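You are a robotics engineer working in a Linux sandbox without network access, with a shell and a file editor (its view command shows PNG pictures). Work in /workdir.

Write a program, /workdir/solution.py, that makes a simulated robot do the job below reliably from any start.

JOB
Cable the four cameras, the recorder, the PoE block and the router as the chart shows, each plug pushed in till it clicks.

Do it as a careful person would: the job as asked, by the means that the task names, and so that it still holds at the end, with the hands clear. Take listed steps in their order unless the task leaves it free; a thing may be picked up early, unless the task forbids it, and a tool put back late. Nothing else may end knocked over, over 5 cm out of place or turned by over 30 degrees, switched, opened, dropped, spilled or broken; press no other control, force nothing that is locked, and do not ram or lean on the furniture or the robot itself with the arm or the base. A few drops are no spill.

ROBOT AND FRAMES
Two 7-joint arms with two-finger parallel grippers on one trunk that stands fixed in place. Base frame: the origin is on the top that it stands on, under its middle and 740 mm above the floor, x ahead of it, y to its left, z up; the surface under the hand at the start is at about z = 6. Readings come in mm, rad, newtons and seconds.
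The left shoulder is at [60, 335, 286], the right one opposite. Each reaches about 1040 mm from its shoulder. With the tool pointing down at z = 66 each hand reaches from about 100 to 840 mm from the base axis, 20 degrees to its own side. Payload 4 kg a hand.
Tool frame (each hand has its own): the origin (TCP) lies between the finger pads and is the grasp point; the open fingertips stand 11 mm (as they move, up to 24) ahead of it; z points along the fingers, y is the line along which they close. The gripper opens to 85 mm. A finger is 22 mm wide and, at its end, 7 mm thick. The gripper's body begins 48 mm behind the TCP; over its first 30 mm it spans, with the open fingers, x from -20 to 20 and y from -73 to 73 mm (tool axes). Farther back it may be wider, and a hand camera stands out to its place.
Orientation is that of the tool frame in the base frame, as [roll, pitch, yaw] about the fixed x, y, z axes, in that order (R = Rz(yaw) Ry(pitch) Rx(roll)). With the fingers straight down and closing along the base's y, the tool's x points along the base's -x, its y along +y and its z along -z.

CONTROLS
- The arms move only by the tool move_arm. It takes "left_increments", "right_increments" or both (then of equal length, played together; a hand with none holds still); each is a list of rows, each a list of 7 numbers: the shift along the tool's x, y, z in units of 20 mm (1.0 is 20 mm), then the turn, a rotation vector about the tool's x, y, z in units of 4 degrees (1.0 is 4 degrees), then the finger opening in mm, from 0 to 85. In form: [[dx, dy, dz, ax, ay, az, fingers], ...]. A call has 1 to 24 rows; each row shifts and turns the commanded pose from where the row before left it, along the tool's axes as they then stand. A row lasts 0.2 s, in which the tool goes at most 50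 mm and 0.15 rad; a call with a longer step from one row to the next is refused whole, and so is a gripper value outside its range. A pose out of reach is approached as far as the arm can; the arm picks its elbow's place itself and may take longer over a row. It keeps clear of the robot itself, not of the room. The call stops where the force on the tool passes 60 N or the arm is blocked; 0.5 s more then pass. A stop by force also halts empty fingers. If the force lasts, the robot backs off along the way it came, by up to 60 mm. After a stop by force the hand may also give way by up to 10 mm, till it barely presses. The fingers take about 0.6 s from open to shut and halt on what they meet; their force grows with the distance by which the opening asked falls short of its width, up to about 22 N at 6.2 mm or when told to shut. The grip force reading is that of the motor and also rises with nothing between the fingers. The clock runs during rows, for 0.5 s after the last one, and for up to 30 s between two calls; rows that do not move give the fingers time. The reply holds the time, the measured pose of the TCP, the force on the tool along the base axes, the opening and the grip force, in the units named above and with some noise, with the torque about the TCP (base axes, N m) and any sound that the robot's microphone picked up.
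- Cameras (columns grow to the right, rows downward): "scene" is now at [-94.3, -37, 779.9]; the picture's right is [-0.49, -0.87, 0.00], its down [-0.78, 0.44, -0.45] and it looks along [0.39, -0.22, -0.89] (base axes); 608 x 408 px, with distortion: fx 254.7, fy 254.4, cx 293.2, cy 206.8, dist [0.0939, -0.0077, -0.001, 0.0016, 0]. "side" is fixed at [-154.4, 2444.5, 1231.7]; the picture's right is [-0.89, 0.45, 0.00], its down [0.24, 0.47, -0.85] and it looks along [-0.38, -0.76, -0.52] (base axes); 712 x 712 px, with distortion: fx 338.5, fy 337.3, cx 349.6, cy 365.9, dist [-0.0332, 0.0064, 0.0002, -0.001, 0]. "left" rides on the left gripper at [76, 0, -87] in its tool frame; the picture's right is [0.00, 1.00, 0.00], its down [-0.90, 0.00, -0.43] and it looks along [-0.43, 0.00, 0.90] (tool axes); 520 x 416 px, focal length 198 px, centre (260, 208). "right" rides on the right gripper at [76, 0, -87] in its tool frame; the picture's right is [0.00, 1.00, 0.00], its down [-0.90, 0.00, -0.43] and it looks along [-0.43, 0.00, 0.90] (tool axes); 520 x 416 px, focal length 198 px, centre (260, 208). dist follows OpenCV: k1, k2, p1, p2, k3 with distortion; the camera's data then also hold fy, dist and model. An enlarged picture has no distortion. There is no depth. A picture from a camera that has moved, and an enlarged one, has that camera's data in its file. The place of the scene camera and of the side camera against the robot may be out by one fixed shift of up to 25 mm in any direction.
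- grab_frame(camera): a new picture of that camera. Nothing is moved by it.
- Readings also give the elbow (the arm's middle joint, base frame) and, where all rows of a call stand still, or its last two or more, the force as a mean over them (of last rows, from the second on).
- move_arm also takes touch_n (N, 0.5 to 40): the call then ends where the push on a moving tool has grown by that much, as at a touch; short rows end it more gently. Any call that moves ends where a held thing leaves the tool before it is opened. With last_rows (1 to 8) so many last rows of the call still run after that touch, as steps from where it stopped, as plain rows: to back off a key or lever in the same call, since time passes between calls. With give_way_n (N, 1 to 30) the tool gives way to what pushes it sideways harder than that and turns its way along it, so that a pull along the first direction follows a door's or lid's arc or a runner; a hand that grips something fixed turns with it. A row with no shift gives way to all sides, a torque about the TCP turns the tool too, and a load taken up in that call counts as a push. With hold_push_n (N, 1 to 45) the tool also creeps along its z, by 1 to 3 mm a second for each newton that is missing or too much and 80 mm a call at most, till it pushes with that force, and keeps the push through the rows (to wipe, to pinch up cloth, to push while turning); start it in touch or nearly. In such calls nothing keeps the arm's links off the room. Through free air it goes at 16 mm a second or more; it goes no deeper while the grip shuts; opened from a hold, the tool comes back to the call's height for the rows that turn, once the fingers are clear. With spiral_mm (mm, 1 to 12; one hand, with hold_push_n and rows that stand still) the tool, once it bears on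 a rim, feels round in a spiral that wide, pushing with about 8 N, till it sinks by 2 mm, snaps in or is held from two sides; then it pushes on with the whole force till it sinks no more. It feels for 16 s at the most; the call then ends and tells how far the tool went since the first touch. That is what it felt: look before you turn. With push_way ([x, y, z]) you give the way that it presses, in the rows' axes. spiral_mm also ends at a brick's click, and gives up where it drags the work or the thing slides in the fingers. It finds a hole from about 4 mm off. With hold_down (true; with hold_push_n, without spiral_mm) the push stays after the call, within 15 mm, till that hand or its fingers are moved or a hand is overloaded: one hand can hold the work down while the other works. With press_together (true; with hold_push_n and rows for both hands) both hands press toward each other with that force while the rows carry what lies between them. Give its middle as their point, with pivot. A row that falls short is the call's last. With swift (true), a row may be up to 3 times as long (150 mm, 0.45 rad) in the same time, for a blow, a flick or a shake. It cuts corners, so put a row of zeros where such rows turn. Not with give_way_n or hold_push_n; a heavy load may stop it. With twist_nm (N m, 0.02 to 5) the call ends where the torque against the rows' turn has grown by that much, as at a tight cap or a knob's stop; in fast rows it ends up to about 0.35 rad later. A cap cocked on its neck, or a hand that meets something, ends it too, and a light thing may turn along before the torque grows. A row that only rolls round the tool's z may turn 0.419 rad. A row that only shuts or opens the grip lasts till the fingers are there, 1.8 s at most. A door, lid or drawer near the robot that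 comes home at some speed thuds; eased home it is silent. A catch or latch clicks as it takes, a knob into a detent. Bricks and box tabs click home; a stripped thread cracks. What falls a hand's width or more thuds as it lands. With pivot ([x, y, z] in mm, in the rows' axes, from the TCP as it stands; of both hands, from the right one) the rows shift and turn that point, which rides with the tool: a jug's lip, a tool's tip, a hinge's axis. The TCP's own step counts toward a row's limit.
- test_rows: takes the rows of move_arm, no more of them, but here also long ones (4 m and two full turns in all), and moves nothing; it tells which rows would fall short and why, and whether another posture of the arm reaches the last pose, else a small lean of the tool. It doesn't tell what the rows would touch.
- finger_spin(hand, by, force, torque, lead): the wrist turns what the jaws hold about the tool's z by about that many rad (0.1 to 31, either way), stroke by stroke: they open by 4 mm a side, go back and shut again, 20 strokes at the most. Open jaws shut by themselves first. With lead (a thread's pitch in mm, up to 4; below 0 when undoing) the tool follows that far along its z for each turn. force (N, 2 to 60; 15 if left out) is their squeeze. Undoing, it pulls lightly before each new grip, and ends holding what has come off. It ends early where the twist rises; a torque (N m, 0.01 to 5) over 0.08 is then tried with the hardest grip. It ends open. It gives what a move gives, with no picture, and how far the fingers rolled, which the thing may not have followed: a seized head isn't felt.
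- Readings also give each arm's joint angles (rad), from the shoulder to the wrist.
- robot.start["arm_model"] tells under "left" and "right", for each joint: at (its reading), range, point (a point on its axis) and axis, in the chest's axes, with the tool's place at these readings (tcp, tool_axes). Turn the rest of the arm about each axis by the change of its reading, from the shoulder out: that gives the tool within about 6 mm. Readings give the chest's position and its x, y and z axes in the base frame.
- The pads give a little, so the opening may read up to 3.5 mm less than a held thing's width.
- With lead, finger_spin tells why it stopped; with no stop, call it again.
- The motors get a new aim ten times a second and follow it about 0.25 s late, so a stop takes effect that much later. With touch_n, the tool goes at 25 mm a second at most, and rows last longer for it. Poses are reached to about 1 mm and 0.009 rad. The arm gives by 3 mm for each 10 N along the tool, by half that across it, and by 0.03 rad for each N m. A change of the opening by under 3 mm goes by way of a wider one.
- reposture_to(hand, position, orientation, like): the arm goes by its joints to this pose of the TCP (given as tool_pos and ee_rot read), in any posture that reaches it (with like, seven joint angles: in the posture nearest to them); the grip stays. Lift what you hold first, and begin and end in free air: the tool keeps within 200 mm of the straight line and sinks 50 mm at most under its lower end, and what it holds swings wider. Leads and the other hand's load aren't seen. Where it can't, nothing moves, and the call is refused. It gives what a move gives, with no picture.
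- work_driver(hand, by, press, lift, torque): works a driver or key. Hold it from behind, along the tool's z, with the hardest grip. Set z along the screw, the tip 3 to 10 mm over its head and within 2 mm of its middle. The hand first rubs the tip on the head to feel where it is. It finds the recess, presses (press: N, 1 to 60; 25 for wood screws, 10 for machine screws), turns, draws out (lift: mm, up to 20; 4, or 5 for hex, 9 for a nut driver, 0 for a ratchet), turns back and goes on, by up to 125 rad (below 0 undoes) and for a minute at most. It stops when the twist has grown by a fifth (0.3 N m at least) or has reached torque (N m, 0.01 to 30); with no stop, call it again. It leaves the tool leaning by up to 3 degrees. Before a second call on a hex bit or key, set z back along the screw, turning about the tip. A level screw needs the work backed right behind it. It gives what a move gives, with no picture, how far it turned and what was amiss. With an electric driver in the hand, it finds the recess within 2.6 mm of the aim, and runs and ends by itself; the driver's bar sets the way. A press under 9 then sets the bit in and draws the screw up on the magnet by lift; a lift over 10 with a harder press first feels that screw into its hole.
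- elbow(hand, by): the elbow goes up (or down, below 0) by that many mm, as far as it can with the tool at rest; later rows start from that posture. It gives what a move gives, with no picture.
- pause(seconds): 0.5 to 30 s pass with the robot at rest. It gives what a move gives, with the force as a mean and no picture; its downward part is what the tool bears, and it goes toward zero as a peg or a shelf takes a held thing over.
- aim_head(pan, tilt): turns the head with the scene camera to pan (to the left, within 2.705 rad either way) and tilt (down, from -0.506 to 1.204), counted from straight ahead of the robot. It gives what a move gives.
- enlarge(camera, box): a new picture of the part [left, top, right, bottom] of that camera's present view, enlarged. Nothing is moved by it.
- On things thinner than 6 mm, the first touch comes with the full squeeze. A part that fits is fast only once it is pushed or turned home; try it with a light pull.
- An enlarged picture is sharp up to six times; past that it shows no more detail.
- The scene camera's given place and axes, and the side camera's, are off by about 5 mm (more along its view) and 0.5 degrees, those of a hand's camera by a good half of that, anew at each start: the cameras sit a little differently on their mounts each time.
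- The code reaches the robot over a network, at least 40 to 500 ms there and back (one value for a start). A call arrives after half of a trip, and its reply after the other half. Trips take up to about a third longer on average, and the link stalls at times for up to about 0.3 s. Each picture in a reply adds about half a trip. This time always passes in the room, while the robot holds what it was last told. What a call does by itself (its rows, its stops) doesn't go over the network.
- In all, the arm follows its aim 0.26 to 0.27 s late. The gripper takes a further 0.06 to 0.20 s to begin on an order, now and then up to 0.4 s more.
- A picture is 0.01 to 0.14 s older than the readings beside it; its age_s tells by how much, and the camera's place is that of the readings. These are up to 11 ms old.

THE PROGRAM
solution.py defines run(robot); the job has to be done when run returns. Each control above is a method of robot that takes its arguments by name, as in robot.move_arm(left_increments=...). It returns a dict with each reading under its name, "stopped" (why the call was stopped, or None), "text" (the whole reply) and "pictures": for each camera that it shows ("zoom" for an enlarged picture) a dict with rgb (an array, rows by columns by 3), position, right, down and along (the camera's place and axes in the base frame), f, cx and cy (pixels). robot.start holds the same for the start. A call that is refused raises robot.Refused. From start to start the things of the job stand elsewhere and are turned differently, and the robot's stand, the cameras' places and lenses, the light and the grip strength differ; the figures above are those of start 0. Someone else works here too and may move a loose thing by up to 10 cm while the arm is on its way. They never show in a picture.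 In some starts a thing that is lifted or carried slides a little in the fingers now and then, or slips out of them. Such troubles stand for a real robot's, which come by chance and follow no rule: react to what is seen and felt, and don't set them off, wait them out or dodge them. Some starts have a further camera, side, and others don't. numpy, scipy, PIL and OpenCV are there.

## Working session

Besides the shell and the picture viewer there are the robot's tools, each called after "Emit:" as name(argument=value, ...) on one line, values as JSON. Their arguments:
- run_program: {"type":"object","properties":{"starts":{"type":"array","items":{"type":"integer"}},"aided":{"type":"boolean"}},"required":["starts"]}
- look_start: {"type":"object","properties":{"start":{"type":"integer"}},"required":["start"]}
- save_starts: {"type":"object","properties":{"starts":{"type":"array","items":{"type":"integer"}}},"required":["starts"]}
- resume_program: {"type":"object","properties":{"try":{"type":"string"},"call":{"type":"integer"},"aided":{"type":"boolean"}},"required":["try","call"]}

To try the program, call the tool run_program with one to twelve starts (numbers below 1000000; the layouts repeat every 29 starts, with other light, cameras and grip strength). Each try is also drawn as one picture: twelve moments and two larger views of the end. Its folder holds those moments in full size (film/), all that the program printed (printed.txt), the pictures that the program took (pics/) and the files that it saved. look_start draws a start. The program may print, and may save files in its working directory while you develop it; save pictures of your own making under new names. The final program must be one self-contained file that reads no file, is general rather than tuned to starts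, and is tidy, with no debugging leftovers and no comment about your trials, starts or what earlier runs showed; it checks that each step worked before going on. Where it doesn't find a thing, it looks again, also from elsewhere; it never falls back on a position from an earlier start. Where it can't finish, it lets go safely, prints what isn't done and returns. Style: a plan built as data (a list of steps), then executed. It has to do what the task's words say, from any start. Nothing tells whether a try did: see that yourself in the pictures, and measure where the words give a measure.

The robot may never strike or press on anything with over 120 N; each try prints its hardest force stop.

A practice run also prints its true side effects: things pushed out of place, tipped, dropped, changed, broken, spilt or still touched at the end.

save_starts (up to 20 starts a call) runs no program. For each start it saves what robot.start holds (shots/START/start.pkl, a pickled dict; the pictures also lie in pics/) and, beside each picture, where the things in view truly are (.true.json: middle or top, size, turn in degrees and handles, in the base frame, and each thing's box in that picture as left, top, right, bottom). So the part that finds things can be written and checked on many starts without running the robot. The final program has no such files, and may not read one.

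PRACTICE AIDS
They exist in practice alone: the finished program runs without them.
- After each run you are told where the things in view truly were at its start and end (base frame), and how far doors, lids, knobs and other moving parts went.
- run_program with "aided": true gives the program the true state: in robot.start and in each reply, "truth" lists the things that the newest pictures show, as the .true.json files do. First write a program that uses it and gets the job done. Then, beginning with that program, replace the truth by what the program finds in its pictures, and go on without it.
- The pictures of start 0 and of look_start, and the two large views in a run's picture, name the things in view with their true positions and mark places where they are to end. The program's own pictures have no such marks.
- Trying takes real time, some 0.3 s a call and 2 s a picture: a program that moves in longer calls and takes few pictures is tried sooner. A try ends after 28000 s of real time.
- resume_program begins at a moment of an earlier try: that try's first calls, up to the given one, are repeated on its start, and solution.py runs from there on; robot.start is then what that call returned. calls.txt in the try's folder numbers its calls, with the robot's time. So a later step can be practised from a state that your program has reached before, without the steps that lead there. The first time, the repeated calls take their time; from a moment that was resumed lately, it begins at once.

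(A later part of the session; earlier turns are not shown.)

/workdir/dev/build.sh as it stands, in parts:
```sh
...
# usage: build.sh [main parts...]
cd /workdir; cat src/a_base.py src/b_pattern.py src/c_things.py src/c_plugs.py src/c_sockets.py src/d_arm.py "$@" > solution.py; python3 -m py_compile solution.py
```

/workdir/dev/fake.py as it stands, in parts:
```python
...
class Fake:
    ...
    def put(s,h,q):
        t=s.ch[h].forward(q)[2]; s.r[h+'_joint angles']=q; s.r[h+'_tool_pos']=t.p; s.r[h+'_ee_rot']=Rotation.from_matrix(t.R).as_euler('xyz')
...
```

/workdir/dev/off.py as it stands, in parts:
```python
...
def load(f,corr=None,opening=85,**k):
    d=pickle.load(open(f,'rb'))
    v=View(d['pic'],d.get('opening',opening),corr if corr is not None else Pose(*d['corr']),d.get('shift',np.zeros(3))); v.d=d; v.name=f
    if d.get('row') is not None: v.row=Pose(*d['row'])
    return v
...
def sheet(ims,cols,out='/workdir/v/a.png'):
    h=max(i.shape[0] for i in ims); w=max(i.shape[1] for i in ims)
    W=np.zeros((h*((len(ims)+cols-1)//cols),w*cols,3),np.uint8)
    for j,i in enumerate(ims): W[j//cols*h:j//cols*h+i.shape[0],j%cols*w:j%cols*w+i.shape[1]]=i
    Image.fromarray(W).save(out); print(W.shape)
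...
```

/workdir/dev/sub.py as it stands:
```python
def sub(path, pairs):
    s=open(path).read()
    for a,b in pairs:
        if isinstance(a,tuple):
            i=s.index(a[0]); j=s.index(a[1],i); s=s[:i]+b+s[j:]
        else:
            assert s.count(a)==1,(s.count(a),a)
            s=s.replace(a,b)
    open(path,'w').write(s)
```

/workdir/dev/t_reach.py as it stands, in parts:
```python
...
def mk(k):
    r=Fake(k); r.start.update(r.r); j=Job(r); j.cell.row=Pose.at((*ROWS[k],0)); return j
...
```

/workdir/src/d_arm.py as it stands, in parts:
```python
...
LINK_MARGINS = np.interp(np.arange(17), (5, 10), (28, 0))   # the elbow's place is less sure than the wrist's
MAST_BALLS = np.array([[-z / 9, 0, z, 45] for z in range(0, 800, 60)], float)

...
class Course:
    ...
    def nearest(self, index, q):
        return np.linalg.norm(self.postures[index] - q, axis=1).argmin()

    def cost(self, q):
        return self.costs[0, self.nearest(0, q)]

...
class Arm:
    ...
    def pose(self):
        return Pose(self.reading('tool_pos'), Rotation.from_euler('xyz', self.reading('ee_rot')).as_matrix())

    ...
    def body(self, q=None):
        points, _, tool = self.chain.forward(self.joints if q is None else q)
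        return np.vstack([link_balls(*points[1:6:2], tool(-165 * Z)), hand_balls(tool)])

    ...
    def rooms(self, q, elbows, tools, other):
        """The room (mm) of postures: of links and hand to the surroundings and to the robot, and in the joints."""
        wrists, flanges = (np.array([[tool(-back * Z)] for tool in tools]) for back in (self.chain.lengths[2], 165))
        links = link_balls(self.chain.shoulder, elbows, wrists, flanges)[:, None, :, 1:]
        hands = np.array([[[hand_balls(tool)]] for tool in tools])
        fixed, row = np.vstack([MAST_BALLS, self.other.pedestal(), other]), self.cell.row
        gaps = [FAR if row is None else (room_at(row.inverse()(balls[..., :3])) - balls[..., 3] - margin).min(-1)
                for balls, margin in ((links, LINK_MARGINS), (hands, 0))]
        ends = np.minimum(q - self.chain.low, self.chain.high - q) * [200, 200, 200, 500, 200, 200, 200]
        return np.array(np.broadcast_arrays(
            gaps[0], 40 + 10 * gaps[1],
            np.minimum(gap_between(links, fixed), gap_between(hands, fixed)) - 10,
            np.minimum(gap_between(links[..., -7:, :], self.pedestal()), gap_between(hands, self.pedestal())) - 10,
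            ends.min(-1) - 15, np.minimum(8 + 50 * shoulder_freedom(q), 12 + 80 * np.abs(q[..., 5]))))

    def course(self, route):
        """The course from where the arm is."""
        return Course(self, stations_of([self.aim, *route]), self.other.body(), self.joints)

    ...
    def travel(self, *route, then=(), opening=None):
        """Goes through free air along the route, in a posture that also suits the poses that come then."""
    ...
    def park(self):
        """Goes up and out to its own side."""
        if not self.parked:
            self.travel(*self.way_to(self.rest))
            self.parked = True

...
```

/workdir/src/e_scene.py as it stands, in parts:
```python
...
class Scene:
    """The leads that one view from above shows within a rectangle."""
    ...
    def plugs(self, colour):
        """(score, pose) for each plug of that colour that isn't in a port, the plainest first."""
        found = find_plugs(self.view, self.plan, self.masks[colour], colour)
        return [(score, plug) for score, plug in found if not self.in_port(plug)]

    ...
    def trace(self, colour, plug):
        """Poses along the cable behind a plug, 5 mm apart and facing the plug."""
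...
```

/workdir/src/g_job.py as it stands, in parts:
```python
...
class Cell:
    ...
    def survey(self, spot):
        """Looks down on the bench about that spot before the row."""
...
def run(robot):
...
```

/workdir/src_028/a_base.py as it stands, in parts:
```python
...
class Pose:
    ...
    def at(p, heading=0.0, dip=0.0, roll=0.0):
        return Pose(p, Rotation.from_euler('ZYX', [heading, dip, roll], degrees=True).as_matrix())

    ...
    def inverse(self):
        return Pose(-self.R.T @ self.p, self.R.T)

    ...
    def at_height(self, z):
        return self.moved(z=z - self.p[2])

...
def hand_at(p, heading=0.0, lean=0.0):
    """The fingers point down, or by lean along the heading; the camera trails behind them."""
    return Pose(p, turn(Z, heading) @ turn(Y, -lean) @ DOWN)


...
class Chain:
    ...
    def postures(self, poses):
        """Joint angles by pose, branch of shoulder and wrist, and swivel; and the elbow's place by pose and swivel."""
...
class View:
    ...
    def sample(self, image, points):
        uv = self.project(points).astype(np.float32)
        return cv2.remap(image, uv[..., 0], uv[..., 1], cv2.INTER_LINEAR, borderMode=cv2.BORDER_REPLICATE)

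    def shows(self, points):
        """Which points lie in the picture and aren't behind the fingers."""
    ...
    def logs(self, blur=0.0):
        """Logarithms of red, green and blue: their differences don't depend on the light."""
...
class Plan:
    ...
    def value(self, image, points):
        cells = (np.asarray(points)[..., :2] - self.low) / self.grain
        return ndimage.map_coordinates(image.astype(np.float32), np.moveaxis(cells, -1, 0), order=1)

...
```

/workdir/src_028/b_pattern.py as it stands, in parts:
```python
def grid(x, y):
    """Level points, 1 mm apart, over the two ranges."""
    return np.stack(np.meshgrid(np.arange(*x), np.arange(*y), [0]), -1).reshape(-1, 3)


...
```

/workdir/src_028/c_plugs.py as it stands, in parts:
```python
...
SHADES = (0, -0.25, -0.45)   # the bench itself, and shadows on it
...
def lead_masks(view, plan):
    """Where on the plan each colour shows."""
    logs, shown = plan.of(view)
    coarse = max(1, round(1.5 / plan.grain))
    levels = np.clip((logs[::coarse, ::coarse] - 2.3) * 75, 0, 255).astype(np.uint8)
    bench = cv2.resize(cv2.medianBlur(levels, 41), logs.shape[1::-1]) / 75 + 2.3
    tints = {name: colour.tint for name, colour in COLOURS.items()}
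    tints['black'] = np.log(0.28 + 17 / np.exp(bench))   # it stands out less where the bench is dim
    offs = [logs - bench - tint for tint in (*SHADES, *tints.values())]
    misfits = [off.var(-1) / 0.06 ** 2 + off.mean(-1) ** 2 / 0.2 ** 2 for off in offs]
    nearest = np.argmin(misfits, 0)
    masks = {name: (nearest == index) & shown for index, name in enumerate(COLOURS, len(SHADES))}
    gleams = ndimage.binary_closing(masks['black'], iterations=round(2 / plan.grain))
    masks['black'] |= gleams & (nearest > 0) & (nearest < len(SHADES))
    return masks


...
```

View /workdir/v/a.png

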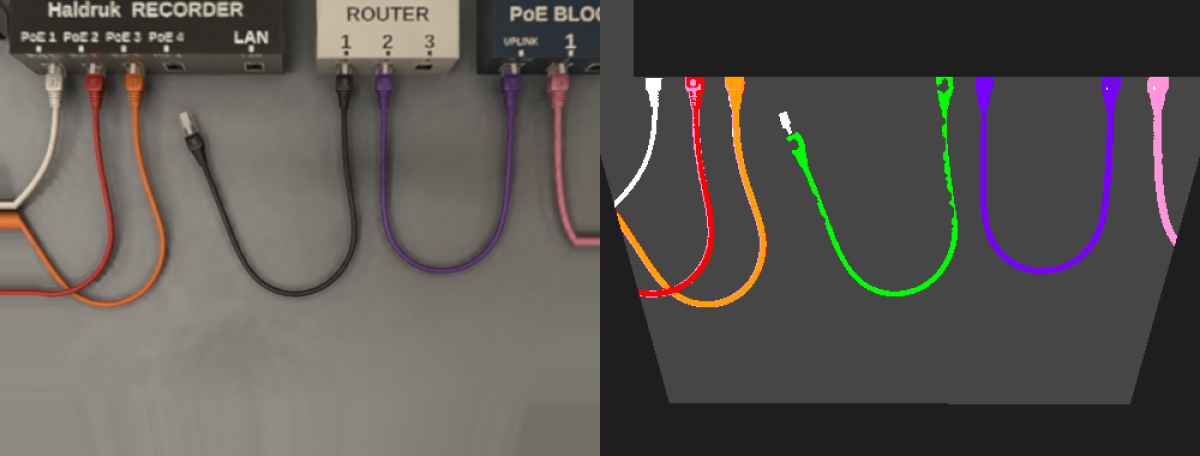

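```bash
cd /workdir; cat dev/t_ev.py; ls runs/02[4-9]*/*survey.pkl | wc -l; ls runs/02[4-9]*/*above*.pkl | wc -l; python3 - <<'E'
import pickle,glob
d=pickle.load(open(glob.glob('/workdir/runs/028_start2/094*')[0],'rb'))
for t in d['truth'][:40]: print({k:(v if k!='box' else '') for k,v in t.items()})
E
```

```text
exec(open('/workdir/dev/off.py').read())
import time
from multiprocessing import Pool
def one(f):
    v=load(f); T=v.d['truth']
    if not T: return []
    if 'survey' in f: m=v.tool.p-(45,0,290); sc=Scene(v,v.row,m[:2]-(190,250),m[:2]+(190,250),1.0); cols=os.environ.get('COLS',' '.join(COLOURS)).split()
    else: m=Pose(*v.d['guess'])([-20,0,0]); sc=Scene(v,v.row,m[:2]-85,m[:2]+85,0.5); cols=[f.split('_')[-1][:-4]]
    out=[]
    for c in cols:
        det=sc.plugs(c); used=set()
        for t in T:
            if t['name'].endswith(c+' patch plug'):
                p=Pose.at(t['centre'],t['yaw']+90); r=v.row.inverse()(p.p)
                near=[i for i,(s,q) in enumerate(det) if np.linalg.norm((q.p-p.p)[:2])<10]
                used|=set(near)
                ext=p(grid((-45,25),(-8,9)))
                inside=(ext[:,:2]>sc.plan.low).all() and (ext[:,:2]<sc.plan.points[-1,-1,:2]).all() and v.shows(ext).all()
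                if r[0]>-22 or not inside or t['centre'][2]>20: continue
                if near: s,q=det[near[0]]; out.append(('hit' if abs(wrapped(2*(q.heading-p.heading)))<50 else 'rev',s,c,f,p))
                else: out.append(('miss',0,c,f,p))
        out+=[('false',s,c,f,q) for i,(s,q) in enumerate(det) if i not in used and c!='pink']
    return [(*o[:4],patch(v,o[4],(32,18,0),(0,-1,0),(-1,0,0),36,72,0.5,1000)) for o in out]
if __name__=='__main__':
    fs=sorted(glob.glob(sys.argv[1]))[::int(sys.argv[2])]; t=time.time()
    res=sum(Pool(2).map(one,fs),[])
    from collections import Counter
    print(len(fs),Counter((r[0],r[1]>PLAIN) for r in res),time.time()-t)
    bad=sorted([r for r in res if r[0]!='hit' and (r[0]!='false' or r[1]>.33) or r[0]=='hit' and r[1]<PLAIN],key=lambda r:(r[0],r[2]))
    ims=[]
    for r in bad[:88]:
        I=Image.fromarray(r[4]); d=ImageDraw.Draw(I); d.text((2,118),'%s %s%.2f'%(r[0][:4],r[2][:2],r[1]),fill=(255,255,0)); d.text((2,130),r[3].split('start')[1][:6],fill=(0,255,255)); ims.append(np.array(I))
    if ims: sheet(ims,22)
1192
696
{'name': 'white patch lead', 'centre': [321.0, 155.0, 10.0], 'corners': [[314.0, 229.0, 8.0], [314.0, 81.0, 11.0], [384.0, 53.0, 16.0], [384.0, 257.0, 14.0]], 'top_z': 16.0}
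{'name': 'first white patch plug', 'centre': [405.0, 257.0, 14.0], 'size': [13.0, 10.0, 45.0], 'yaw': -90.0, 'tilt': 90, 'foot_top_z': [9.0, 19.0]}
{'name': 'second white patch plug', 'centre': [405.0, 53.0, 16.0], 'size': [13.0, 10.0, 45.0], 'yaw': -90.0, 'tilt': 90, 'foot_top_z': [11.0, 21.0]}
{'name': 'red patch lead', 'centre': [290.0, 61.0, 10.0], 'corners': [[236.0, 80.0, 8.0], [263.0, 15.0, 9.0], [384.0, 21.0, 16.0], [339.0, 135.0, 7.0]], 'top_z': 16.0}
{'name': 'first red patch plug', 'centre': [360.0, 139.0, 6.0], 'size': [13.0, 10.0, 45.0], 'yaw': -78.0, 'tilt': 86, 'foot_top_z': [-1.0, 13.0]}
{'name': 'second red patch plug', 'centre': [405.0, 21.0, 16.0], 'size': [13.0, 10.0, 45.0], 'yaw': -90.0, 'tilt': 90, 'foot_top_z': [11.0, 21.0]}
{'name': 'orange patch lead', 'centre': [283.0, 18.0, 7.0], 'corners': [[224.0, 27.0, 3.0], [264.0, -30.0, 6.0], [384.0, -11.0, 16.0], [316.0, 104.0, 5.0]], 'top_z': 16.0}
{'name': 'first orange patch plug', 'centre': [334.0, 115.0, 5.0], 'size': [13.0, 10.0, 45.0], 'yaw': -58.0, 'tilt': 90, 'foot_top_z': [0.0, 10.0]}
{'name': 'second orange patch plug', 'centre': [405.0, -11.0, 16.0], 'size': [13.0, 10.0, 45.0], 'yaw': -90.0, 'tilt': 90, 'foot_top_z': [11.0, 21.0]}
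{'name': 'black patch lead', 'centre': [291.0, -139.0, 7.0], 'corners': [[236.0, -120.0, 3.0], [263.0, -184.0, 5.0], [384.0, -179.0, 16.0], [341.0, -63.0, 5.0]], 'top_z': 16.0}
{'name': 'first black patch plug', 'centre': [360.0, -55.0, 5.0], 'size': [13.0, 10.0, 45.0], 'yaw': -68.0, 'tilt': 90, 'foot_top_z': [0.0, 10.0]}
{'name': 'second black patch plug', 'centre': [405.0, -179.0, 16.0], 'size': [13.0, 10.0, 45.0], 'yaw': -90.0, 'tilt': 90, 'foot_top_z': [11.0, 21.0]}
{'name': 'purple patch lead', 'centre': [310.0, -262.0, 9.0], 'corners': [[266.0, -227.0, 4.0], [266.0, -297.0, 4.0], [384.0, -313.0, 16.0], [384.0, -211.0, 16.0]], 'top_z': 16.0}
{'name': 'first purple patch plug', 'centre': [405.0, -211.0, 16.0], 'size': [13.0, 10.0, 45.0], 'yaw': -90.0, 'tilt': 90, 'foot_top_z': [11.0, 21.0]}
{'name': 'second purple patch plug', 'centre': [405.0, -313.0, 16.0], 'size': [13.0, 10.0, 45.0], 'yaw': -90.0, 'tilt': 90, 'foot_top_z': [11.0, 21.0]}
{'name': 'pink patch lead', 'centre': [311.0, -414.0, 9.0], 'corners': [[269.0, -378.0, 4.0], [268.0, -450.0, 4.0], [384.0, -477.0, 14.0], [384.0, -351.0, 16.0]], 'top_z': 16.0}
```

```bash
cd /workdir; cat > dev/t_black.py <<'E'
exec(open('/workdir/dev/off.py').read())
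import random
random.seed(int(sys.argv[1]) if len(sys.argv)>1 else 0)
ims=[]
runs=sorted(glob.glob('runs/028_start*'))+sorted(glob.glob('runs/026_start*'))
for r in runs:
    fs=sorted(glob.glob(r+'/*survey.pkl')); random.shuffle(fs); n=0
    for f in fs:
        v=load(f); T=v.d['truth']
        m=v.tool.p-(45,0,290)
        for t in T or []:
            if t['name'].endswith('black patch plug') and n<1:
                p=Pose.at(t['centre'],t['yaw']+90); rr=v.row.inverse()(p.p)
                ext=p(grid((-55,25),(-20,21)))
                if rr[0]>-22 or not v.shows(ext).all() or (np.abs(ext-m)[:,:2]>(190,250)).any(): continue
                sc=Scene(v,v.row,m[:2]-(190,250),m[:2]+(190,250),1.0)
                i,j=np.meshgrid(np.arange(0,50,.5),np.arange(0,90,.5))
                P=p(np.stack([30-j,25-i,0*i],-1)); P[...,2]=5
                a=v.sample(v.rgb,P); lg=v.sample(v.logs(),P).mean(-1); rel=lg-np.median(lg)
                b=cv2.applyColorMap(np.clip((rel+1.2)/1.5*255,0,255).astype(np.uint8),cv2.COLORMAP_TURBO)[...,::-1]
                c=np.dstack([sc.plan.value(sc.masks['black'],P)*255]*3).astype(np.uint8)
                I=Image.fromarray(np.hstack([a,b,c])); ImageDraw.Draw(I).text((2,2),'%s %.0f %s'%(r[5:].replace('_start',':'),np.exp(np.median(lg)),[round(s,2) for s,q in sc.plugs('black')]),fill=(255,255,0))
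                ims.append(np.array(I)); n+=1
        if n: break
sheet(ims,5)
E
python3 dev/t_black.py
```

```text
(900, 1500, 3)
```

View /workdir/v/a.png

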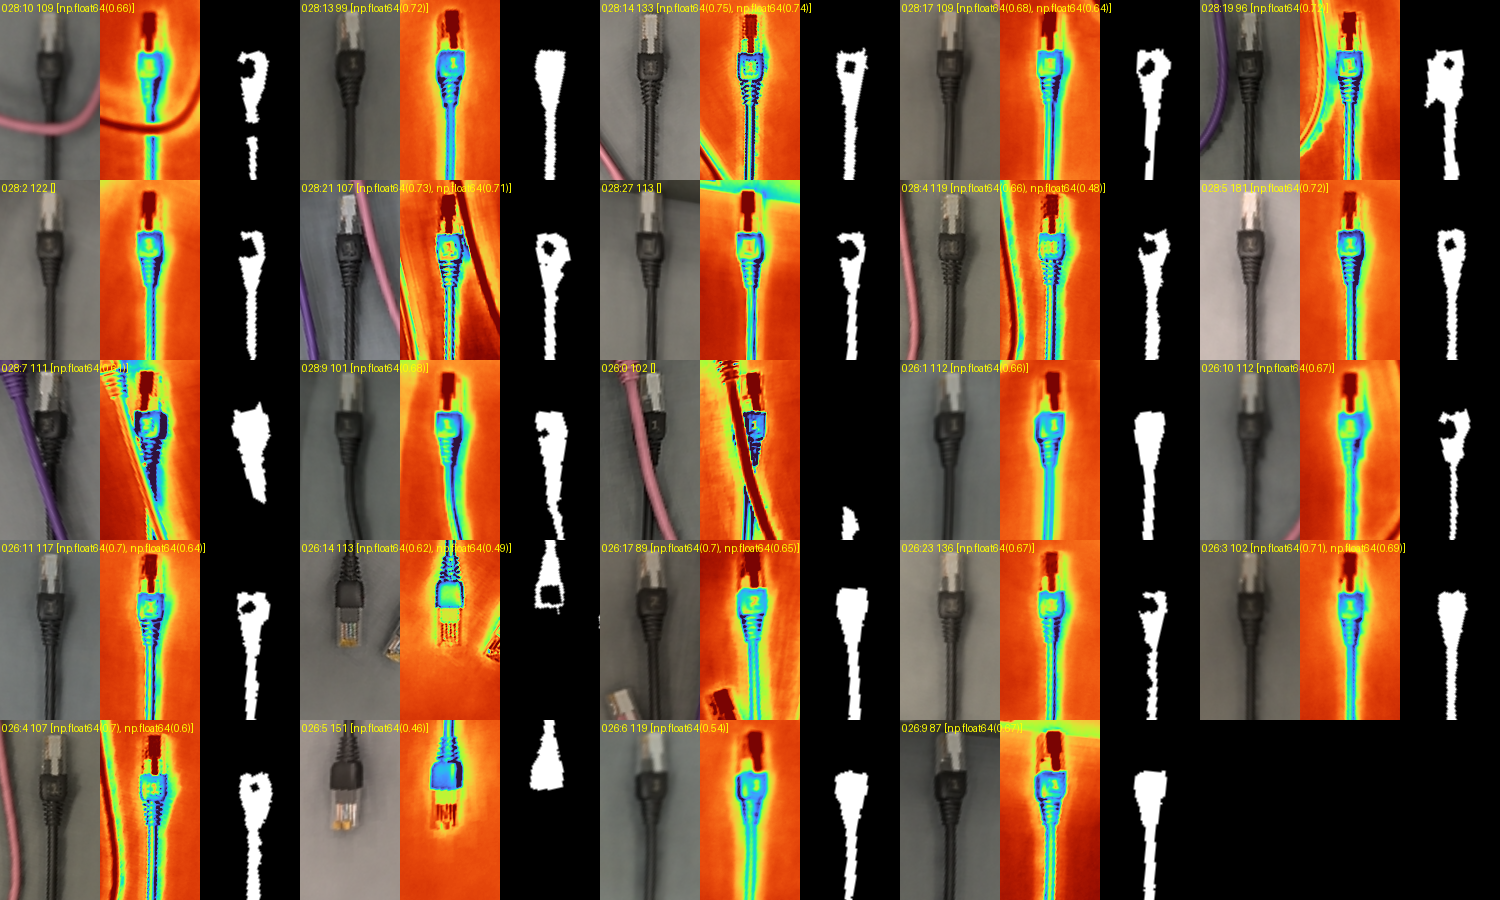

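```bash
cd /workdir; cp -r src src_029; COLS=black python3 dev/t_ev.py 'runs/02[68]_*/*survey.pkl' 3; cp v/a.png v/b.png; python3 - <<'E'
exec(open('dev/sub.py').read())
sub('src/c_plugs.py',[("""    gleams = ndimage.binary_closing(masks['black'], iterations=round(2 / plan.grain))
    masks['black'] |= gleams & (nearest > 0) & (nearest < len(SHADES))
""","""    dim = (nearest < len(SHADES)) & (offs[-0].mean(-1) < 0.55 * tints['black'].mean(-1))   # its gleams are as light as shadows
    black = ndimage.binary_dilation(masks['black'], iterations=round(3 / plan.grain), mask=dim)
    masks['black'] = black | ndimage.binary_closing(black, iterations=round(2 / plan.grain)) & (nearest < len(SHADES))
""".replace('-0]','0]'))])
E
COLS=black python3 dev/t_ev.py 'runs/02[68]_*/*survey.pkl' 3
```

```text
304 Counter({('hit', np.True_): 113, ('miss', False): 39, ('false', np.True_): 23, ('false', np.False_): 14, ('rev', np.True_): 5}) 257.34225487709045
(576, 1584, 3)
304 Counter({('hit', np.True_): 132, ('false', np.False_): 50, ('false', np.True_): 29, ('miss', False): 19, ('rev', np.True_): 5, ('rev', np.False_): 1}) 300.2986195087433
(576, 1584, 3)
```

View /workdir/v/a.png

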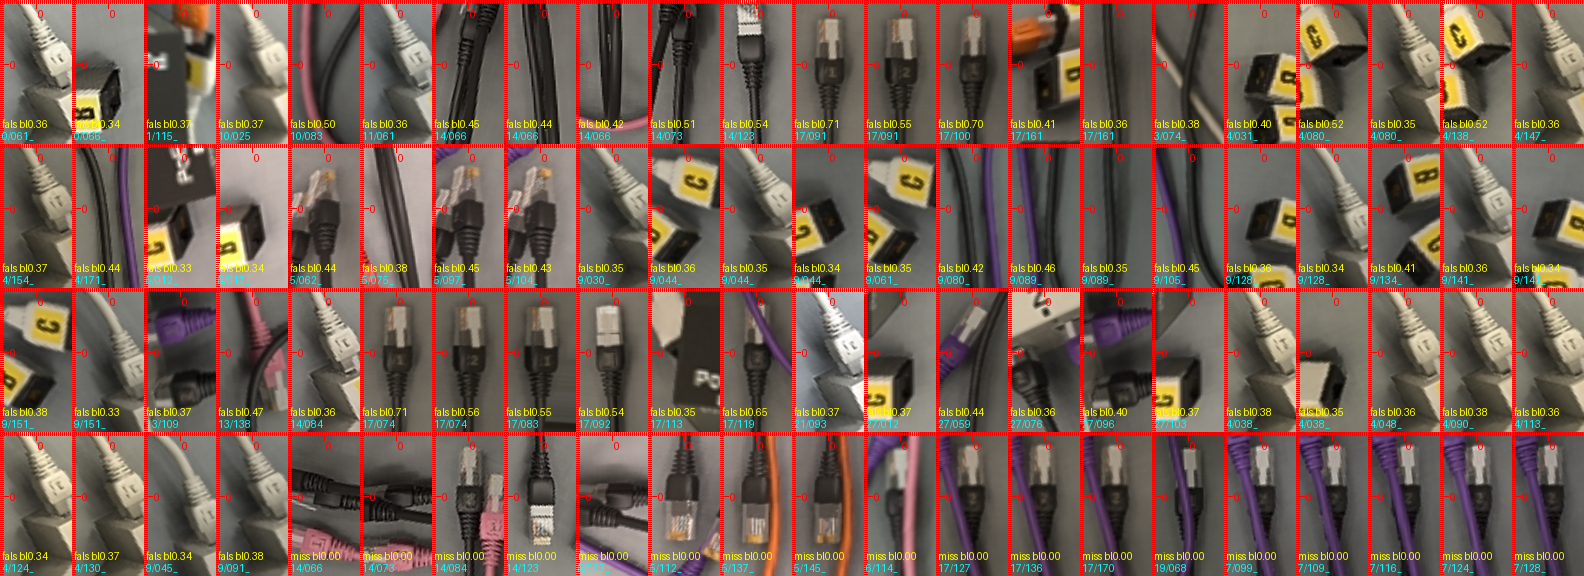

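```bash
cd /workdir; cat dev/t_lay.py; python3 dev/t_lay.py; cat dev/t_kin.py; cat dev/fake.py
```

```text
exec(open('/workdir/dev/off.py').read())
sys.path.insert(0,'/workdir/dev'); from lay import things,COL
try: rows=pickle.load(open('/workdir/dev/rows.pkl','rb'))
except Exception:
    rows=[]
    for i in range(29):
        s=pickle.load(open(f'/workdir/shots/{i}/start.pkl','rb'))
        rows.append(find_row([View(s['pictures'][h],85) for h in('left','right')]).p)
    pickle.dump(rows,open('/workdir/dev/rows.pkl','wb'))
S=0.38
def px(p): return (int((340-p[1])*S),int((20-p[0])*S))
ims=[]
ends=dict(white=(204,0,135),red=(100,-32,165),orange=(60,-64,165),black=(-160,-232,175),purple=(-264,-366,170),pink=(-404,-530,165))
for s in range(29):
    T=things(s); r=np.round(rows[s]); im=np.full((int(400*S),int(990*S),3),150,np.uint8)
    for c,(l,rr,d) in ends.items():
        a=np.linspace(0,np.pi,40); P=np.column_stack([-d*np.sqrt(np.abs(np.sin(a))),rr+(l-rr)*np.cos(a/2)**2])
        cv2.polylines(im,[np.array([px(p) for p in P])],False,(120,120,120),1)
    for c in COL:
        pl=[T.get(f'{w} {c} patch plug') for w in('first','second')]
        if None in pl:
            t=T.get(f'{c} patch lead')
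            if t: cv2.polylines(im,[np.array([px(np.array(p)-r) for p in t['corners']])],True,COL[c],1)
            continue
        a,b=[np.array(p['centre'])-r for p in pl]; h=np.radians(pl[0]['yaw']+90); d=np.array([np.cos(h),np.sin(h),0])
        u=np.linspace(0,np.pi,12); m=(a+b)/2-d*128
        P=[a]+[m+(a-b)/2*np.cos(t)-d*46*np.sin(t) for t in u]+[b]
        cv2.polylines(im,[np.array([px(p) for p in P])],False,COL[c],1,cv2.LINE_AA)
        for p in (a,b): cv2.line(im,px(p-d*12),px(p+d*20),COL[c],4)
    for y in (335,-335): cv2.circle(im,px((60-r[0],y-r[1])),int(48*S),(60,60,60),1)
    cv2.circle(im,px((-r[0],-r[1])),int(45*S),(60,60,60),1)
    cv2.putText(im,f'{s} {r[0]:.0f},{r[1]:.0f}',(2,12),0,0.4,(255,255,0)); im[-1]=0; im[:,-1]=0; ims.append(im)
sheet(ims,4)
(1216, 1504, 3)
exec(open('/workdir/dev/t_reach.py').read().split("if __name__")[0])
import collections
from multiprocessing import Pool
def one(k):
    j=mk(k); c=j.cell; R=c.robot; out=[]; t=time.time(); cnt=collections.Counter(); wall=[999]
    def nt(*a):
        w=a[0].strip(); cnt[w]+=1
        if w=='reposture' and a[3]: cnt['aloft']+=1
        if len(sys.argv)==2: print(*[np.round(x,2) if isinstance(x,(np.ndarray,float)) else x for x in a])
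    globals()['note']=nt
    put=R.put
    def put2(h,q):
        put(h,q)
        if h=='right': b=c.right.body(q)[:18]; wall[0]=min(wall[0],(c.row.inverse()(b[:,:3])[:,1]+640-46).min())
    R.put=put2
    def survey(spot):
        middle = c.row([*np.clip(spot, (-220, -480), (SURVEY_X, 200)), 0]); arm = c.arms_for(middle[1])[0]
        arm.other.park(); arm.travel(arm.pose.at_height(max(arm.pose.p[2], 150)), hand_at(middle + (45, 0, 290)), opening=85)
    def tr(tag,f,*a):
        try: f(*a); return True
        except Trouble as e: out.append(f'[{tag}: {e}]'); return False
    for s in TILES+[(-220,-430),(-220,-160),(-220,110)]: tr(f'survey{s}',survey,s)
    def do(lead,plug,port):
        survey(lead.home)
        trip=lead.trip_to(plug,port)
        if not trip:
            trip=lead.trip(plug,[],c.arms_for(plug.p[1]),RELAY_LEANS); out.append(f'{lead.colour[:3]}{"2" if lead.anchor else "1"}:'+(f'({trip.arm.name[0]}{trip.lean})' if trip else 'XX')); return
        arm=trip.arm
        if trip.lean not in(0,27) or trip.lookout.p[0]!=lookouts(plug,trip.lean)[0].p[0]: out.append(f'{lead.colour[:3]}:{arm.name[0]}{trip.lean}')
        arm.other.park()
        arm.travel(arm.pose.at_height(max(arm.pose.p[2], 150)), trip.lookout.at_height(150), trip.lookout, opening=28, then=[poised(plug, trip.lean), *(pose * plug_hold(trip.lean) for pose in (lying(plug), *trip.way))])
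        arm.move(poised(plug,trip.lean),plug*plug_hold(trip.lean)); arm.load=arm.pose.inverse()*plug
        carry(arm,[plug.moved(z=25)]); carry(arm,trip.way[:-1],then=trip.way[-1:])
        if port in SOCKETS:
            so=c.sockets[port]; s=c.row*Pose((100,87,8.6)); lean=so.lean_for(s); h=c.left
            h.travel(h.pose.at_height(max(h.pose.p[2], 190)), hand_at(c.row([95,90,190])))
            route=so.route(s,lean); h.travel(route[0],then=route[1:]); h.move(*route[1:-1],so.place(87)*socket_hold(HOLDER_LEAN))
            carry(arm,[so.place(87).ahead(-TIP-45,0,30),so.place(87).ahead(SEATED-TIP)]); h.move(h.aim.moved(z=145)); h.park()
        else: carry(arm,trip.way[-1:])
        arm.load=None; arm.move(arm.aim.moved(z=45))
    for col,lead in j.leads.items():
        ps=plugs_of(k,col)
        if not ps: continue
        for plug,port in zip(ps,lead.ports):
            if not lead.is_due(port): continue
            tr(col+'1',do,lead,plug,port)
            c.seated.add(port); tr(col+'2',do,lead,c.row*rest_of(col,port),lead.other_port(port)); c.seated.clear()
    return k,ROWS[k],' '.join(out),'| steer',cnt['steered'],'flip',cnt['reposture'],'aloft',cnt['aloft'],'wall',round(wall[0]),'robot s',round(R.r['time']),'cpu',round(time.time()-t)
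if __name__=='__main__':
    for r in Pool(2).imap(one,list(map(int,sys.argv[1:]))): print(*r,flush=True)
exec(open('/workdir/dev/off.py').read())
ROWS={k:(364 if k in(6,10,12,13,17,21) else 414, -48 if k in(6,16) else 3 if k in(1,4,5,17,20) else 103 if k in(11,13,15,21,24) else 154 if k in (9,19,23) else 53) for k in range(29)}
def follow_lim(c,q,goal):
    points,axes,tool=c.forward(q)
    for step in (*tool.towards(goal,10,2),goal,goal):
        J=np.vstack([np.cross(axes,points[7]-points[:7]).T/1000,axes.T])
        miss=np.append((step.p-tool.p)/1000,Rotation.from_matrix(step.R@tool.R.T).as_rotvec())
        free=np.ones(7)
        for _ in range(3):
            Jf=J*free; dq=Jf.T@np.linalg.solve(Jf@Jf.T+1e-4*np.eye(6),miss)
            bad=((q+dq>c.high)|(q+dq<c.low))&(free>0)
            if not bad.any(): break
            free[bad]=0
        q=np.clip(q+dq,c.low,c.high); points,axes,tool=c.forward(q)
    return q
class Fake:
    class Refused(Exception): pass
    def __init__(s,k):
        s.start=dict(pickle.load(open(f'/workdir/shots/{k}/start.pkl','rb'))); s.r=dict(s.start); s.r['stopped']=None
        s.ch={h:Chain(s.start['arm_model'][h],np.array(s.start['chest position'])) for h in('left','right')}
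        for h in s.ch: s.put(h,np.array(s.r[h+'_joint angles']))
        s.rep=0; s.calls=0
    def put(s,h,q):
        t=s.ch[h].forward(q)[2]; s.r[h+'_joint angles']=q; s.r[h+'_tool_pos']=t.p; s.r[h+'_ee_rot']=Rotation.from_matrix(t.R).as_euler('xyz')
    def move_arm(s,**a):
        for h in s.ch:
            if h+'_increments' in a:
                q=s.r[h+'_joint angles']; t=s.ch[h].forward(q)[2]; route=[]
                for r in a[h+'_increments']:
                    t=t*Pose(np.array(r[:3])*20,Rotation.from_rotvec(np.radians(np.array(r[3:6])*4)).as_matrix()); route.append(t); s.r['time']+=.2
                for g in route: q=follow_lim(s.ch[h],q,g)
                s.r['time']+=.8; s.calls+=1
                s.put(h,q)
        return dict(s.r)
    def reposture_to(s,hand,position,orientation,like):
        s.r['time']+=3+3*np.abs(np.array(like)-s.r[hand+'_joint angles']).max(); s.rep+=1
        s.put(hand,s.ch[hand].follow(np.array(like),Pose(position,Rotation.from_euler('xyz',orientation).as_matrix()))); return dict(s.r)
class FCell:
    def __init__(s,k):
        s.robot=Fake(k); s.reply=dict(s.robot.r); s.row=Pose.at((*ROWS[k],0))
        s.left,s.right=Arm(s,'left'),Arm(s,'right'); s.left.other,s.right.other=s.right,s.left
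    def call(s,c,**a):
        s.reply=getattr(s.robot,c)(**a); return s.reply
```

View /workdir/v/a.png

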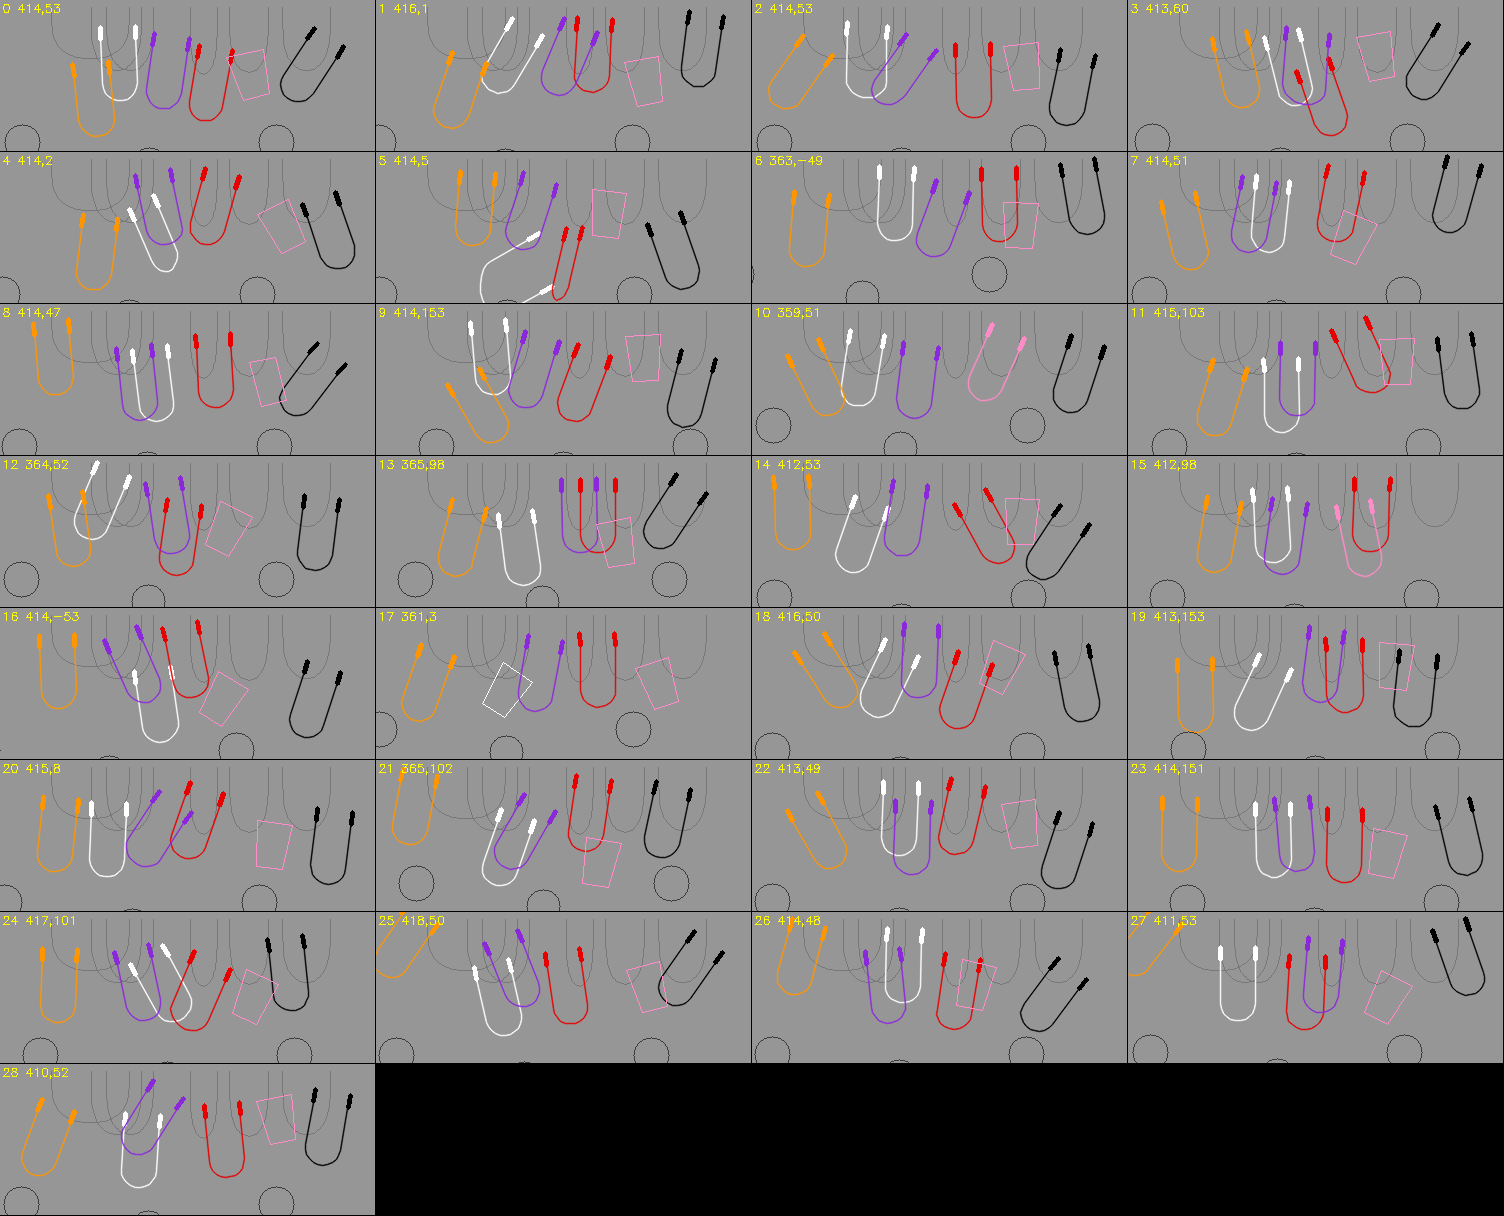

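```bash
cd /workdir; cat dev/t_reach.py | head -30; python3 - <<'E'
exec(open('dev/sub.py').read())
sub('src/d_arm.py',[("""        ends = np.minimum(q - self.chain.low, self.chain.high - q) * [200, 200, 200, 500, 200, 200, 200]
""","""        ends = ((np.minimum(q - self.chain.low, self.chain.high - q) - JOINT_MARGINS) * [200, 200, 200, 400, 200, 200, 200]).min(-1)
"""),("ends.min(-1) - 15, np.minimum","np.maximum(ends, ends / 4), np.minimum"),
("""MAST_BALLS =""","""JOINT_MARGINS = np.array([0.225, 0.2, 0.225, 0.1, 0.225, 0.15, 0.225])   # nearer to its ends, a joint pushes the elbow aside
MAST_BALLS =""")])
E
grep -n "noroom\|no room" runs/029_start*/log.txt | cut -c1-150; grep -n -B4 "no room" runs/029_start25/log.txt | cut -c1-200 | head -20;  grep -n -B4 "no room" runs/029_start17/log.txt | cut -c1-200 | head -12; grep -n -B4 "no room" runs/029_start4/log.txt | cut -c1-200 | head -12
```

```text
exec(open('/workdir/dev/fake.py').read())
for p in('f_holds','g_job'): exec(compile(open(f'/workdir/src/{p}.py').read(),p,'exec'))
def note(*a): pass
sys.path.insert(0,'/workdir/dev'); from lay import things
import time
rows=pickle.load(open('/workdir/dev/rows.pkl','rb'))
def mk(k):
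    r=Fake(k); r.start.update(r.r); j=Job(r); j.cell.row=Pose.at((*ROWS[k],0)); return j
def plugs_of(k,c):
    T=things(k); pl=[T.get(f'{w} {c} patch plug') for w in('first','second')]
    if None in pl:
        t=T.get(f'{c} patch lead')
        if not t: return None
        P=np.array(t['corners'])[:,:2]; P=P[np.argsort(-P[:,0])]; f=P[:2]; b=P[2:4] if len(P)==4 else P[-2:]
        if len(P)==8: f=P[[0,2]]; b=P[[4,6]]
        d=f.mean(0)-b.mean(0); h=np.degrees(np.arctan2(d[1],d[0])); ps=[Pose.at((*p,5),h).ahead(45) for p in f]
    else: ps=[Pose.at((*p['centre'][:2],5),wrapped(2*(pl[0]['yaw']+90))/2) for p in pl]
    return sorted(ps,key=lambda p:-p.p[1])
if __name__=='__main__':
  for k in map(int,sys.argv[1:]):
    j=mk(k); c=j.cell; out=[]; t=time.time()
    for col,lead in j.leads.items():
        ps=plugs_of(k,col)
        if not ps: continue
        s=col[:3]+':'
        for plug,port in zip(ps,lead.ports):
            if not lead.is_due(port): s+=' -'; continue
            tr=lead.trip_to(plug,port,c.port(port).ahead(-TIP-20).at_height(45))
            if tr: s+=f' {tr.arm.name[0]}{tr.lean}'
            else:
runs/029_start17/log.txt:214: 465.6 TROUBLE the left arm has no room for its way
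runs/029_start17/log.txt:222: 481.1 TROUBLE the left arm has no room for its way
runs/029_start4/log.txt:113: 216.9 TROUBLE the right arm has no room for its way
runs/029_start4/log.txt:329: 639.2 TROUBLE the right arm has no room for its way
210- 454.5 plugs orange [(0.67, <-129.2 140.6 4.4 | -19.2 -0.0 0.0>), (0.52, <-98.8 227.0 4.4 | -17.9 -0.0 0.0>)]
211- 454.5    travel right <370.0 -330.0 380.0 | 135.0 -0.0 180.0> cost 0.01
212- 461.4    travel left <245.8 187.1 290.6 | 180.0 -0.0 180.0> cost 2.84
213- 464.5    steered left [-1.16, 0.07, -0.71, 1.57, 0.04, 1.52, 2.81] [-0.05, -0.0, -0.06, 0.0, 0.0, -0.0, -0.01]
214: 465.6 TROUBLE the left arm has no room for its way
--
218- 471.9 #38 survey
219- 471.9 plugs orange [(0.68, <-129.1 140.7 4.4 | -19.1 -0.0 0.0>), (0.51, <-98.9 227.1 4.4 | -18.4 -0.0 0.0>)]
220- 471.9    travel right <370.0 -330.0 380.0 | 135.0 -0.0 180.0> cost 0.01
221- 478.9    travel left <245.8 187.2 290.6 | 180.0 -0.0 180.0> cost 1.02
222: 481.1 TROUBLE the left arm has no room for its way
109- 207.6 entry 0.0 28 0
110- 214.3 take right 13.3 [0.6, 0.31, 0.06] [0.1, 0.1, 0.1]
111- 216.9 #24 held_red
112- 216.9 held red <0.2 -0.2 2.2 | 0.3 12.5 0.1> 0.35 0.28 front 3.05
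113: 216.9 TROUBLE the right arm has no room for its way
--
325- 630.0 entry 0.4000000059604645 28 0
326- 636.6 take right 13.5 [-0.1, -0.62, 0.46] [0.2, 0.3, 1.0]
327- 639.2 #67 held_orange
328- 639.2 held orange <0.7 -0.6 2.1 | -1.1 9.4 -0.6> 0.34 0.31 front 1.76
329: 639.2 TROUBLE the right arm has no room for its way
```

```bash
cd /workdir; tail -5 runs/029_start25/log.txt | cut -c1-200; tail -3 runs/029_start25/printed.txt;  sed -n 100,113p runs/029_start4/log.txt | cut -c1-200; cat > dev/t_lock.py <<'E'
exec(open('/workdir/dev/t_reach.py').read().split("if __name__")[0])
def traces(run):
    out=[]; f=open(f'/workdir/runs/{run}/trace.pkl','rb')
    while True:
        try: out.append(pickle.load(f))
        except EOFError: return out
def at(run,t):
    k=int(run.split('start')[1])%29; j=mk(k); c=j.cell
    r=[x for x in traces(run) if x[3]['time']<=t+.06][-1][3]
    for h in('left','right'): c.robot.put(h,np.array(r[h+'_joint angles']))
    c.reply=dict(c.robot.r)
    for a in(c.left,c.right): a.aim=a.pose
    return j,c
def why(arm,route):
    co=arm.course(route); q=arm.joints; print('cost',co.cost(q),'best',co.costs[0].min())
    P,E=arm.chain.postures(co.stations); rooms=arm.rooms(P,E,co.stations,arm.other.body()).reshape(-1,*co.postures.shape[:2])
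    now=co.nearest(0,q)
    for i,s in enumerate(co.stations):
        now=co.nearest(i,q); print(i,s,now,rooms[:,i,now].round(),co.postures[i,now].round(2),'aim',co.aims[i,now],round(co.costs[i,now])); q=co.postures[i,co.aims[i,now]]
def loud():
    globals()['note']=lambda *a: print(*[np.round(x,2) if isinstance(x,(np.ndarray,float)) else x for x in a])
E
cat > /tmp/t.py <<'E'
exec(open('/workdir/dev/t_lock.py').read()); loud()
j,c=at('029_start17',465.6); why(c.left,[hand_at((245.8,187.1,290.6))])
j,c=at('029_start17',461.4); c.left.travel(c.left.pose.at_height(max(150,c.left.pose.p[2])),hand_at((245.8,187.1,290.6)))
j=mk(9); c=j.cell; c.robot.put('right',np.array([-2.3,-1.18,2.32,0.53,-2.4,-1.58,-0.66])); c.reply=dict(c.robot.r); c.right.aim=c.right.pose; print(c.right.pose)
c.left.park(); c.right.park(); print(c.right.joints)
E
python3 /tmp/t.py
```

```text
  76.7    steered left [0.95, -0.12, 0.78, 1.93, 0.09, 1.3, 2.58] [-0.09, 0.02, -0.08, -0.01, -0.02, 0.0, 0.02]
  78.2 #11 survey
  78.2 plugs [(0.7, <-21.1 184.8 4.3 | -33.6 -0.0 0.0>), (0.65, <29.8 261.5 4.3 | -33.3 -0.0 0.0>)]
  78.2    travel left <439.4 207.4 128.0 | 146.5 -0.0 180.0> cost 4.98
  84.2    steered left [1.62, -0.2, 1.17, 1.98, 0.2, 1.24, 2.62] [-0.03, 0.01, -0.02, 0.0, -0.01, -0.0, 0.02]
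  File "solution.py", line 852, in steer
    raise Trouble(f'the {self.name} arm has no room for its way')
<run_path>.Trouble: the left arm has no room for its way
 186.7    travel right <330.2 41.5 292.6 | 180.0 -0.0 180.0> cost 1.72
 188.9 #21 survey
 188.9 plugs red [(0.71, <-66.9 108.7 2.4 | 29.5 -0.0 0.0>)]
 188.9 pick 0.0 camera B <-66.9 108.7 2.4 | 29.5 -0.0 0.0> boot ('right', 27)
 188.9    travel right <396.2 138.6 128.0 | -150.5 -0.0 180.0> cost 10004.19
 192.0    reposture right [0.64, 0.86, -0.64, 1.22, 0.5, 1.22, 2.38] False 7.66
 204.5 #22 above_red
 207.6 #23 behind_red
 207.6 inspect red <-66.4 108.1 3.3 | 29.9 4.1 0.0> 0.68 0.47 0.57
 207.6 entry 0.0 28 0
 214.3 take right 13.3 [0.6, 0.31, 0.06] [0.1, 0.1, 0.1]
 216.9 #24 held_red
 216.9 held red <0.2 -0.2 2.2 | 0.3 12.5 0.1> 0.35 0.28 front 3.05
 216.9 TROUBLE the right arm has no room for its way
cost 10027.797037155504 best 0.40287867907202
0 <337.7 449.2 370.3 | -140.0 -0.1 -179.8> 83 [165. 431. 230. 208.  -5.  13.] [-1.97 -0.04 -1.48  1.66 -0.05  1.49  2.93] aim 80 10028
1 <326.2 416.4 360.4 | -145.0 -0.1 -179.8> 79 [158. 489. 258. 184.  27.  42.] [ 0.67 -0.16  0.85  1.78  0.12  1.47  2.69] aim 79 0
2 <314.7 383.7 350.4 | -150.0 -0.1 -179.9> 78 [152. 594. 263. 163.  45.  45.] [ 0.77 -0.22  0.79  1.85  0.15  1.45  2.6 ] aim 78 0
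3 <303.2 350.9 340.4 | -155.0 -0.1 -179.9> 78 [151. 824. 263. 146.  54.  49.] [ 0.79 -0.24  0.68  1.91  0.15  1.42  2.56] aim 78 0
4 <291.8 318.2 330.5 | -160.0 -0.0 -179.9> 78 [ 156. 1023.  266.  131.   65.   51.] [ 0.86 -0.26  0.61  1.96  0.15  1.4   2.5 ] aim 78 0
5 <280.3 285.4 320.5 | -165.0 -0.0 -179.9> 78 [ 167. 1209.  269.  122.   79.   52.] [ 0.98 -0.27  0.59  2.    0.15  1.37  2.43] aim 78 0
6 <268.8 252.6 310.5 | -170.0 -0.0 -179.9> 79 [ 184. 1423.  257.  117.   81.   54.] [ 0.99 -0.25  0.49  2.03  0.12  1.33  2.42] aim 79 0
7 <257.3 219.9 300.6 | -175.0 -0.0 -180.0> 80 [ 204. 1678.  229.  117.   82.   55.] [ 0.99 -0.21  0.39  2.05  0.08  1.29  2.42] aim 80 0
8 <245.8 187.1 290.6 | 180.0 0.0 180.0> 81 [ 228. 1962.  202.  122.   81.   57.] [ 0.96 -0.16  0.26  2.06  0.04  1.24  2.42] aim 81 0
   travel left <245.8 187.1 290.6 | 180.0 -0.0 180.0> cost 4.23
   steered left [-1.67  0.27 -1.49  1.57  0.26  1.55  2.54] [-0. -0. -0.  0. -0. -0.  0.]
   steered left [-1.66  0.39 -1.65  1.57  0.39  1.6   2.38] [-0. -0. -0.  0. -0. -0. -0.]
<409.4 266.7 148.4 | -147.9 -0.0 179.9>
   travel left <350.0 480.0 380.0 | -135.0 -0.0 180.0> cost 219.19
   steered left [-0.82  0.47 -1.23  1.73  0.47  1.27  2.63] [-0. -0. -0.  0. -0. -0.  0.]Traceback (most recent call last):
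  File "/tmp/t.py", line 5, in <module>
    c.left.park(); c.right.park(); print(c.right.joints)
    ~~~~~~~~~~~^^
  File "parts", line 921, in park
  File "parts", line 872, in travel
  File "parts", line 886, in change_posture
  File "parts", line 854, in steer
Trouble: the left arm has no room for its way
```

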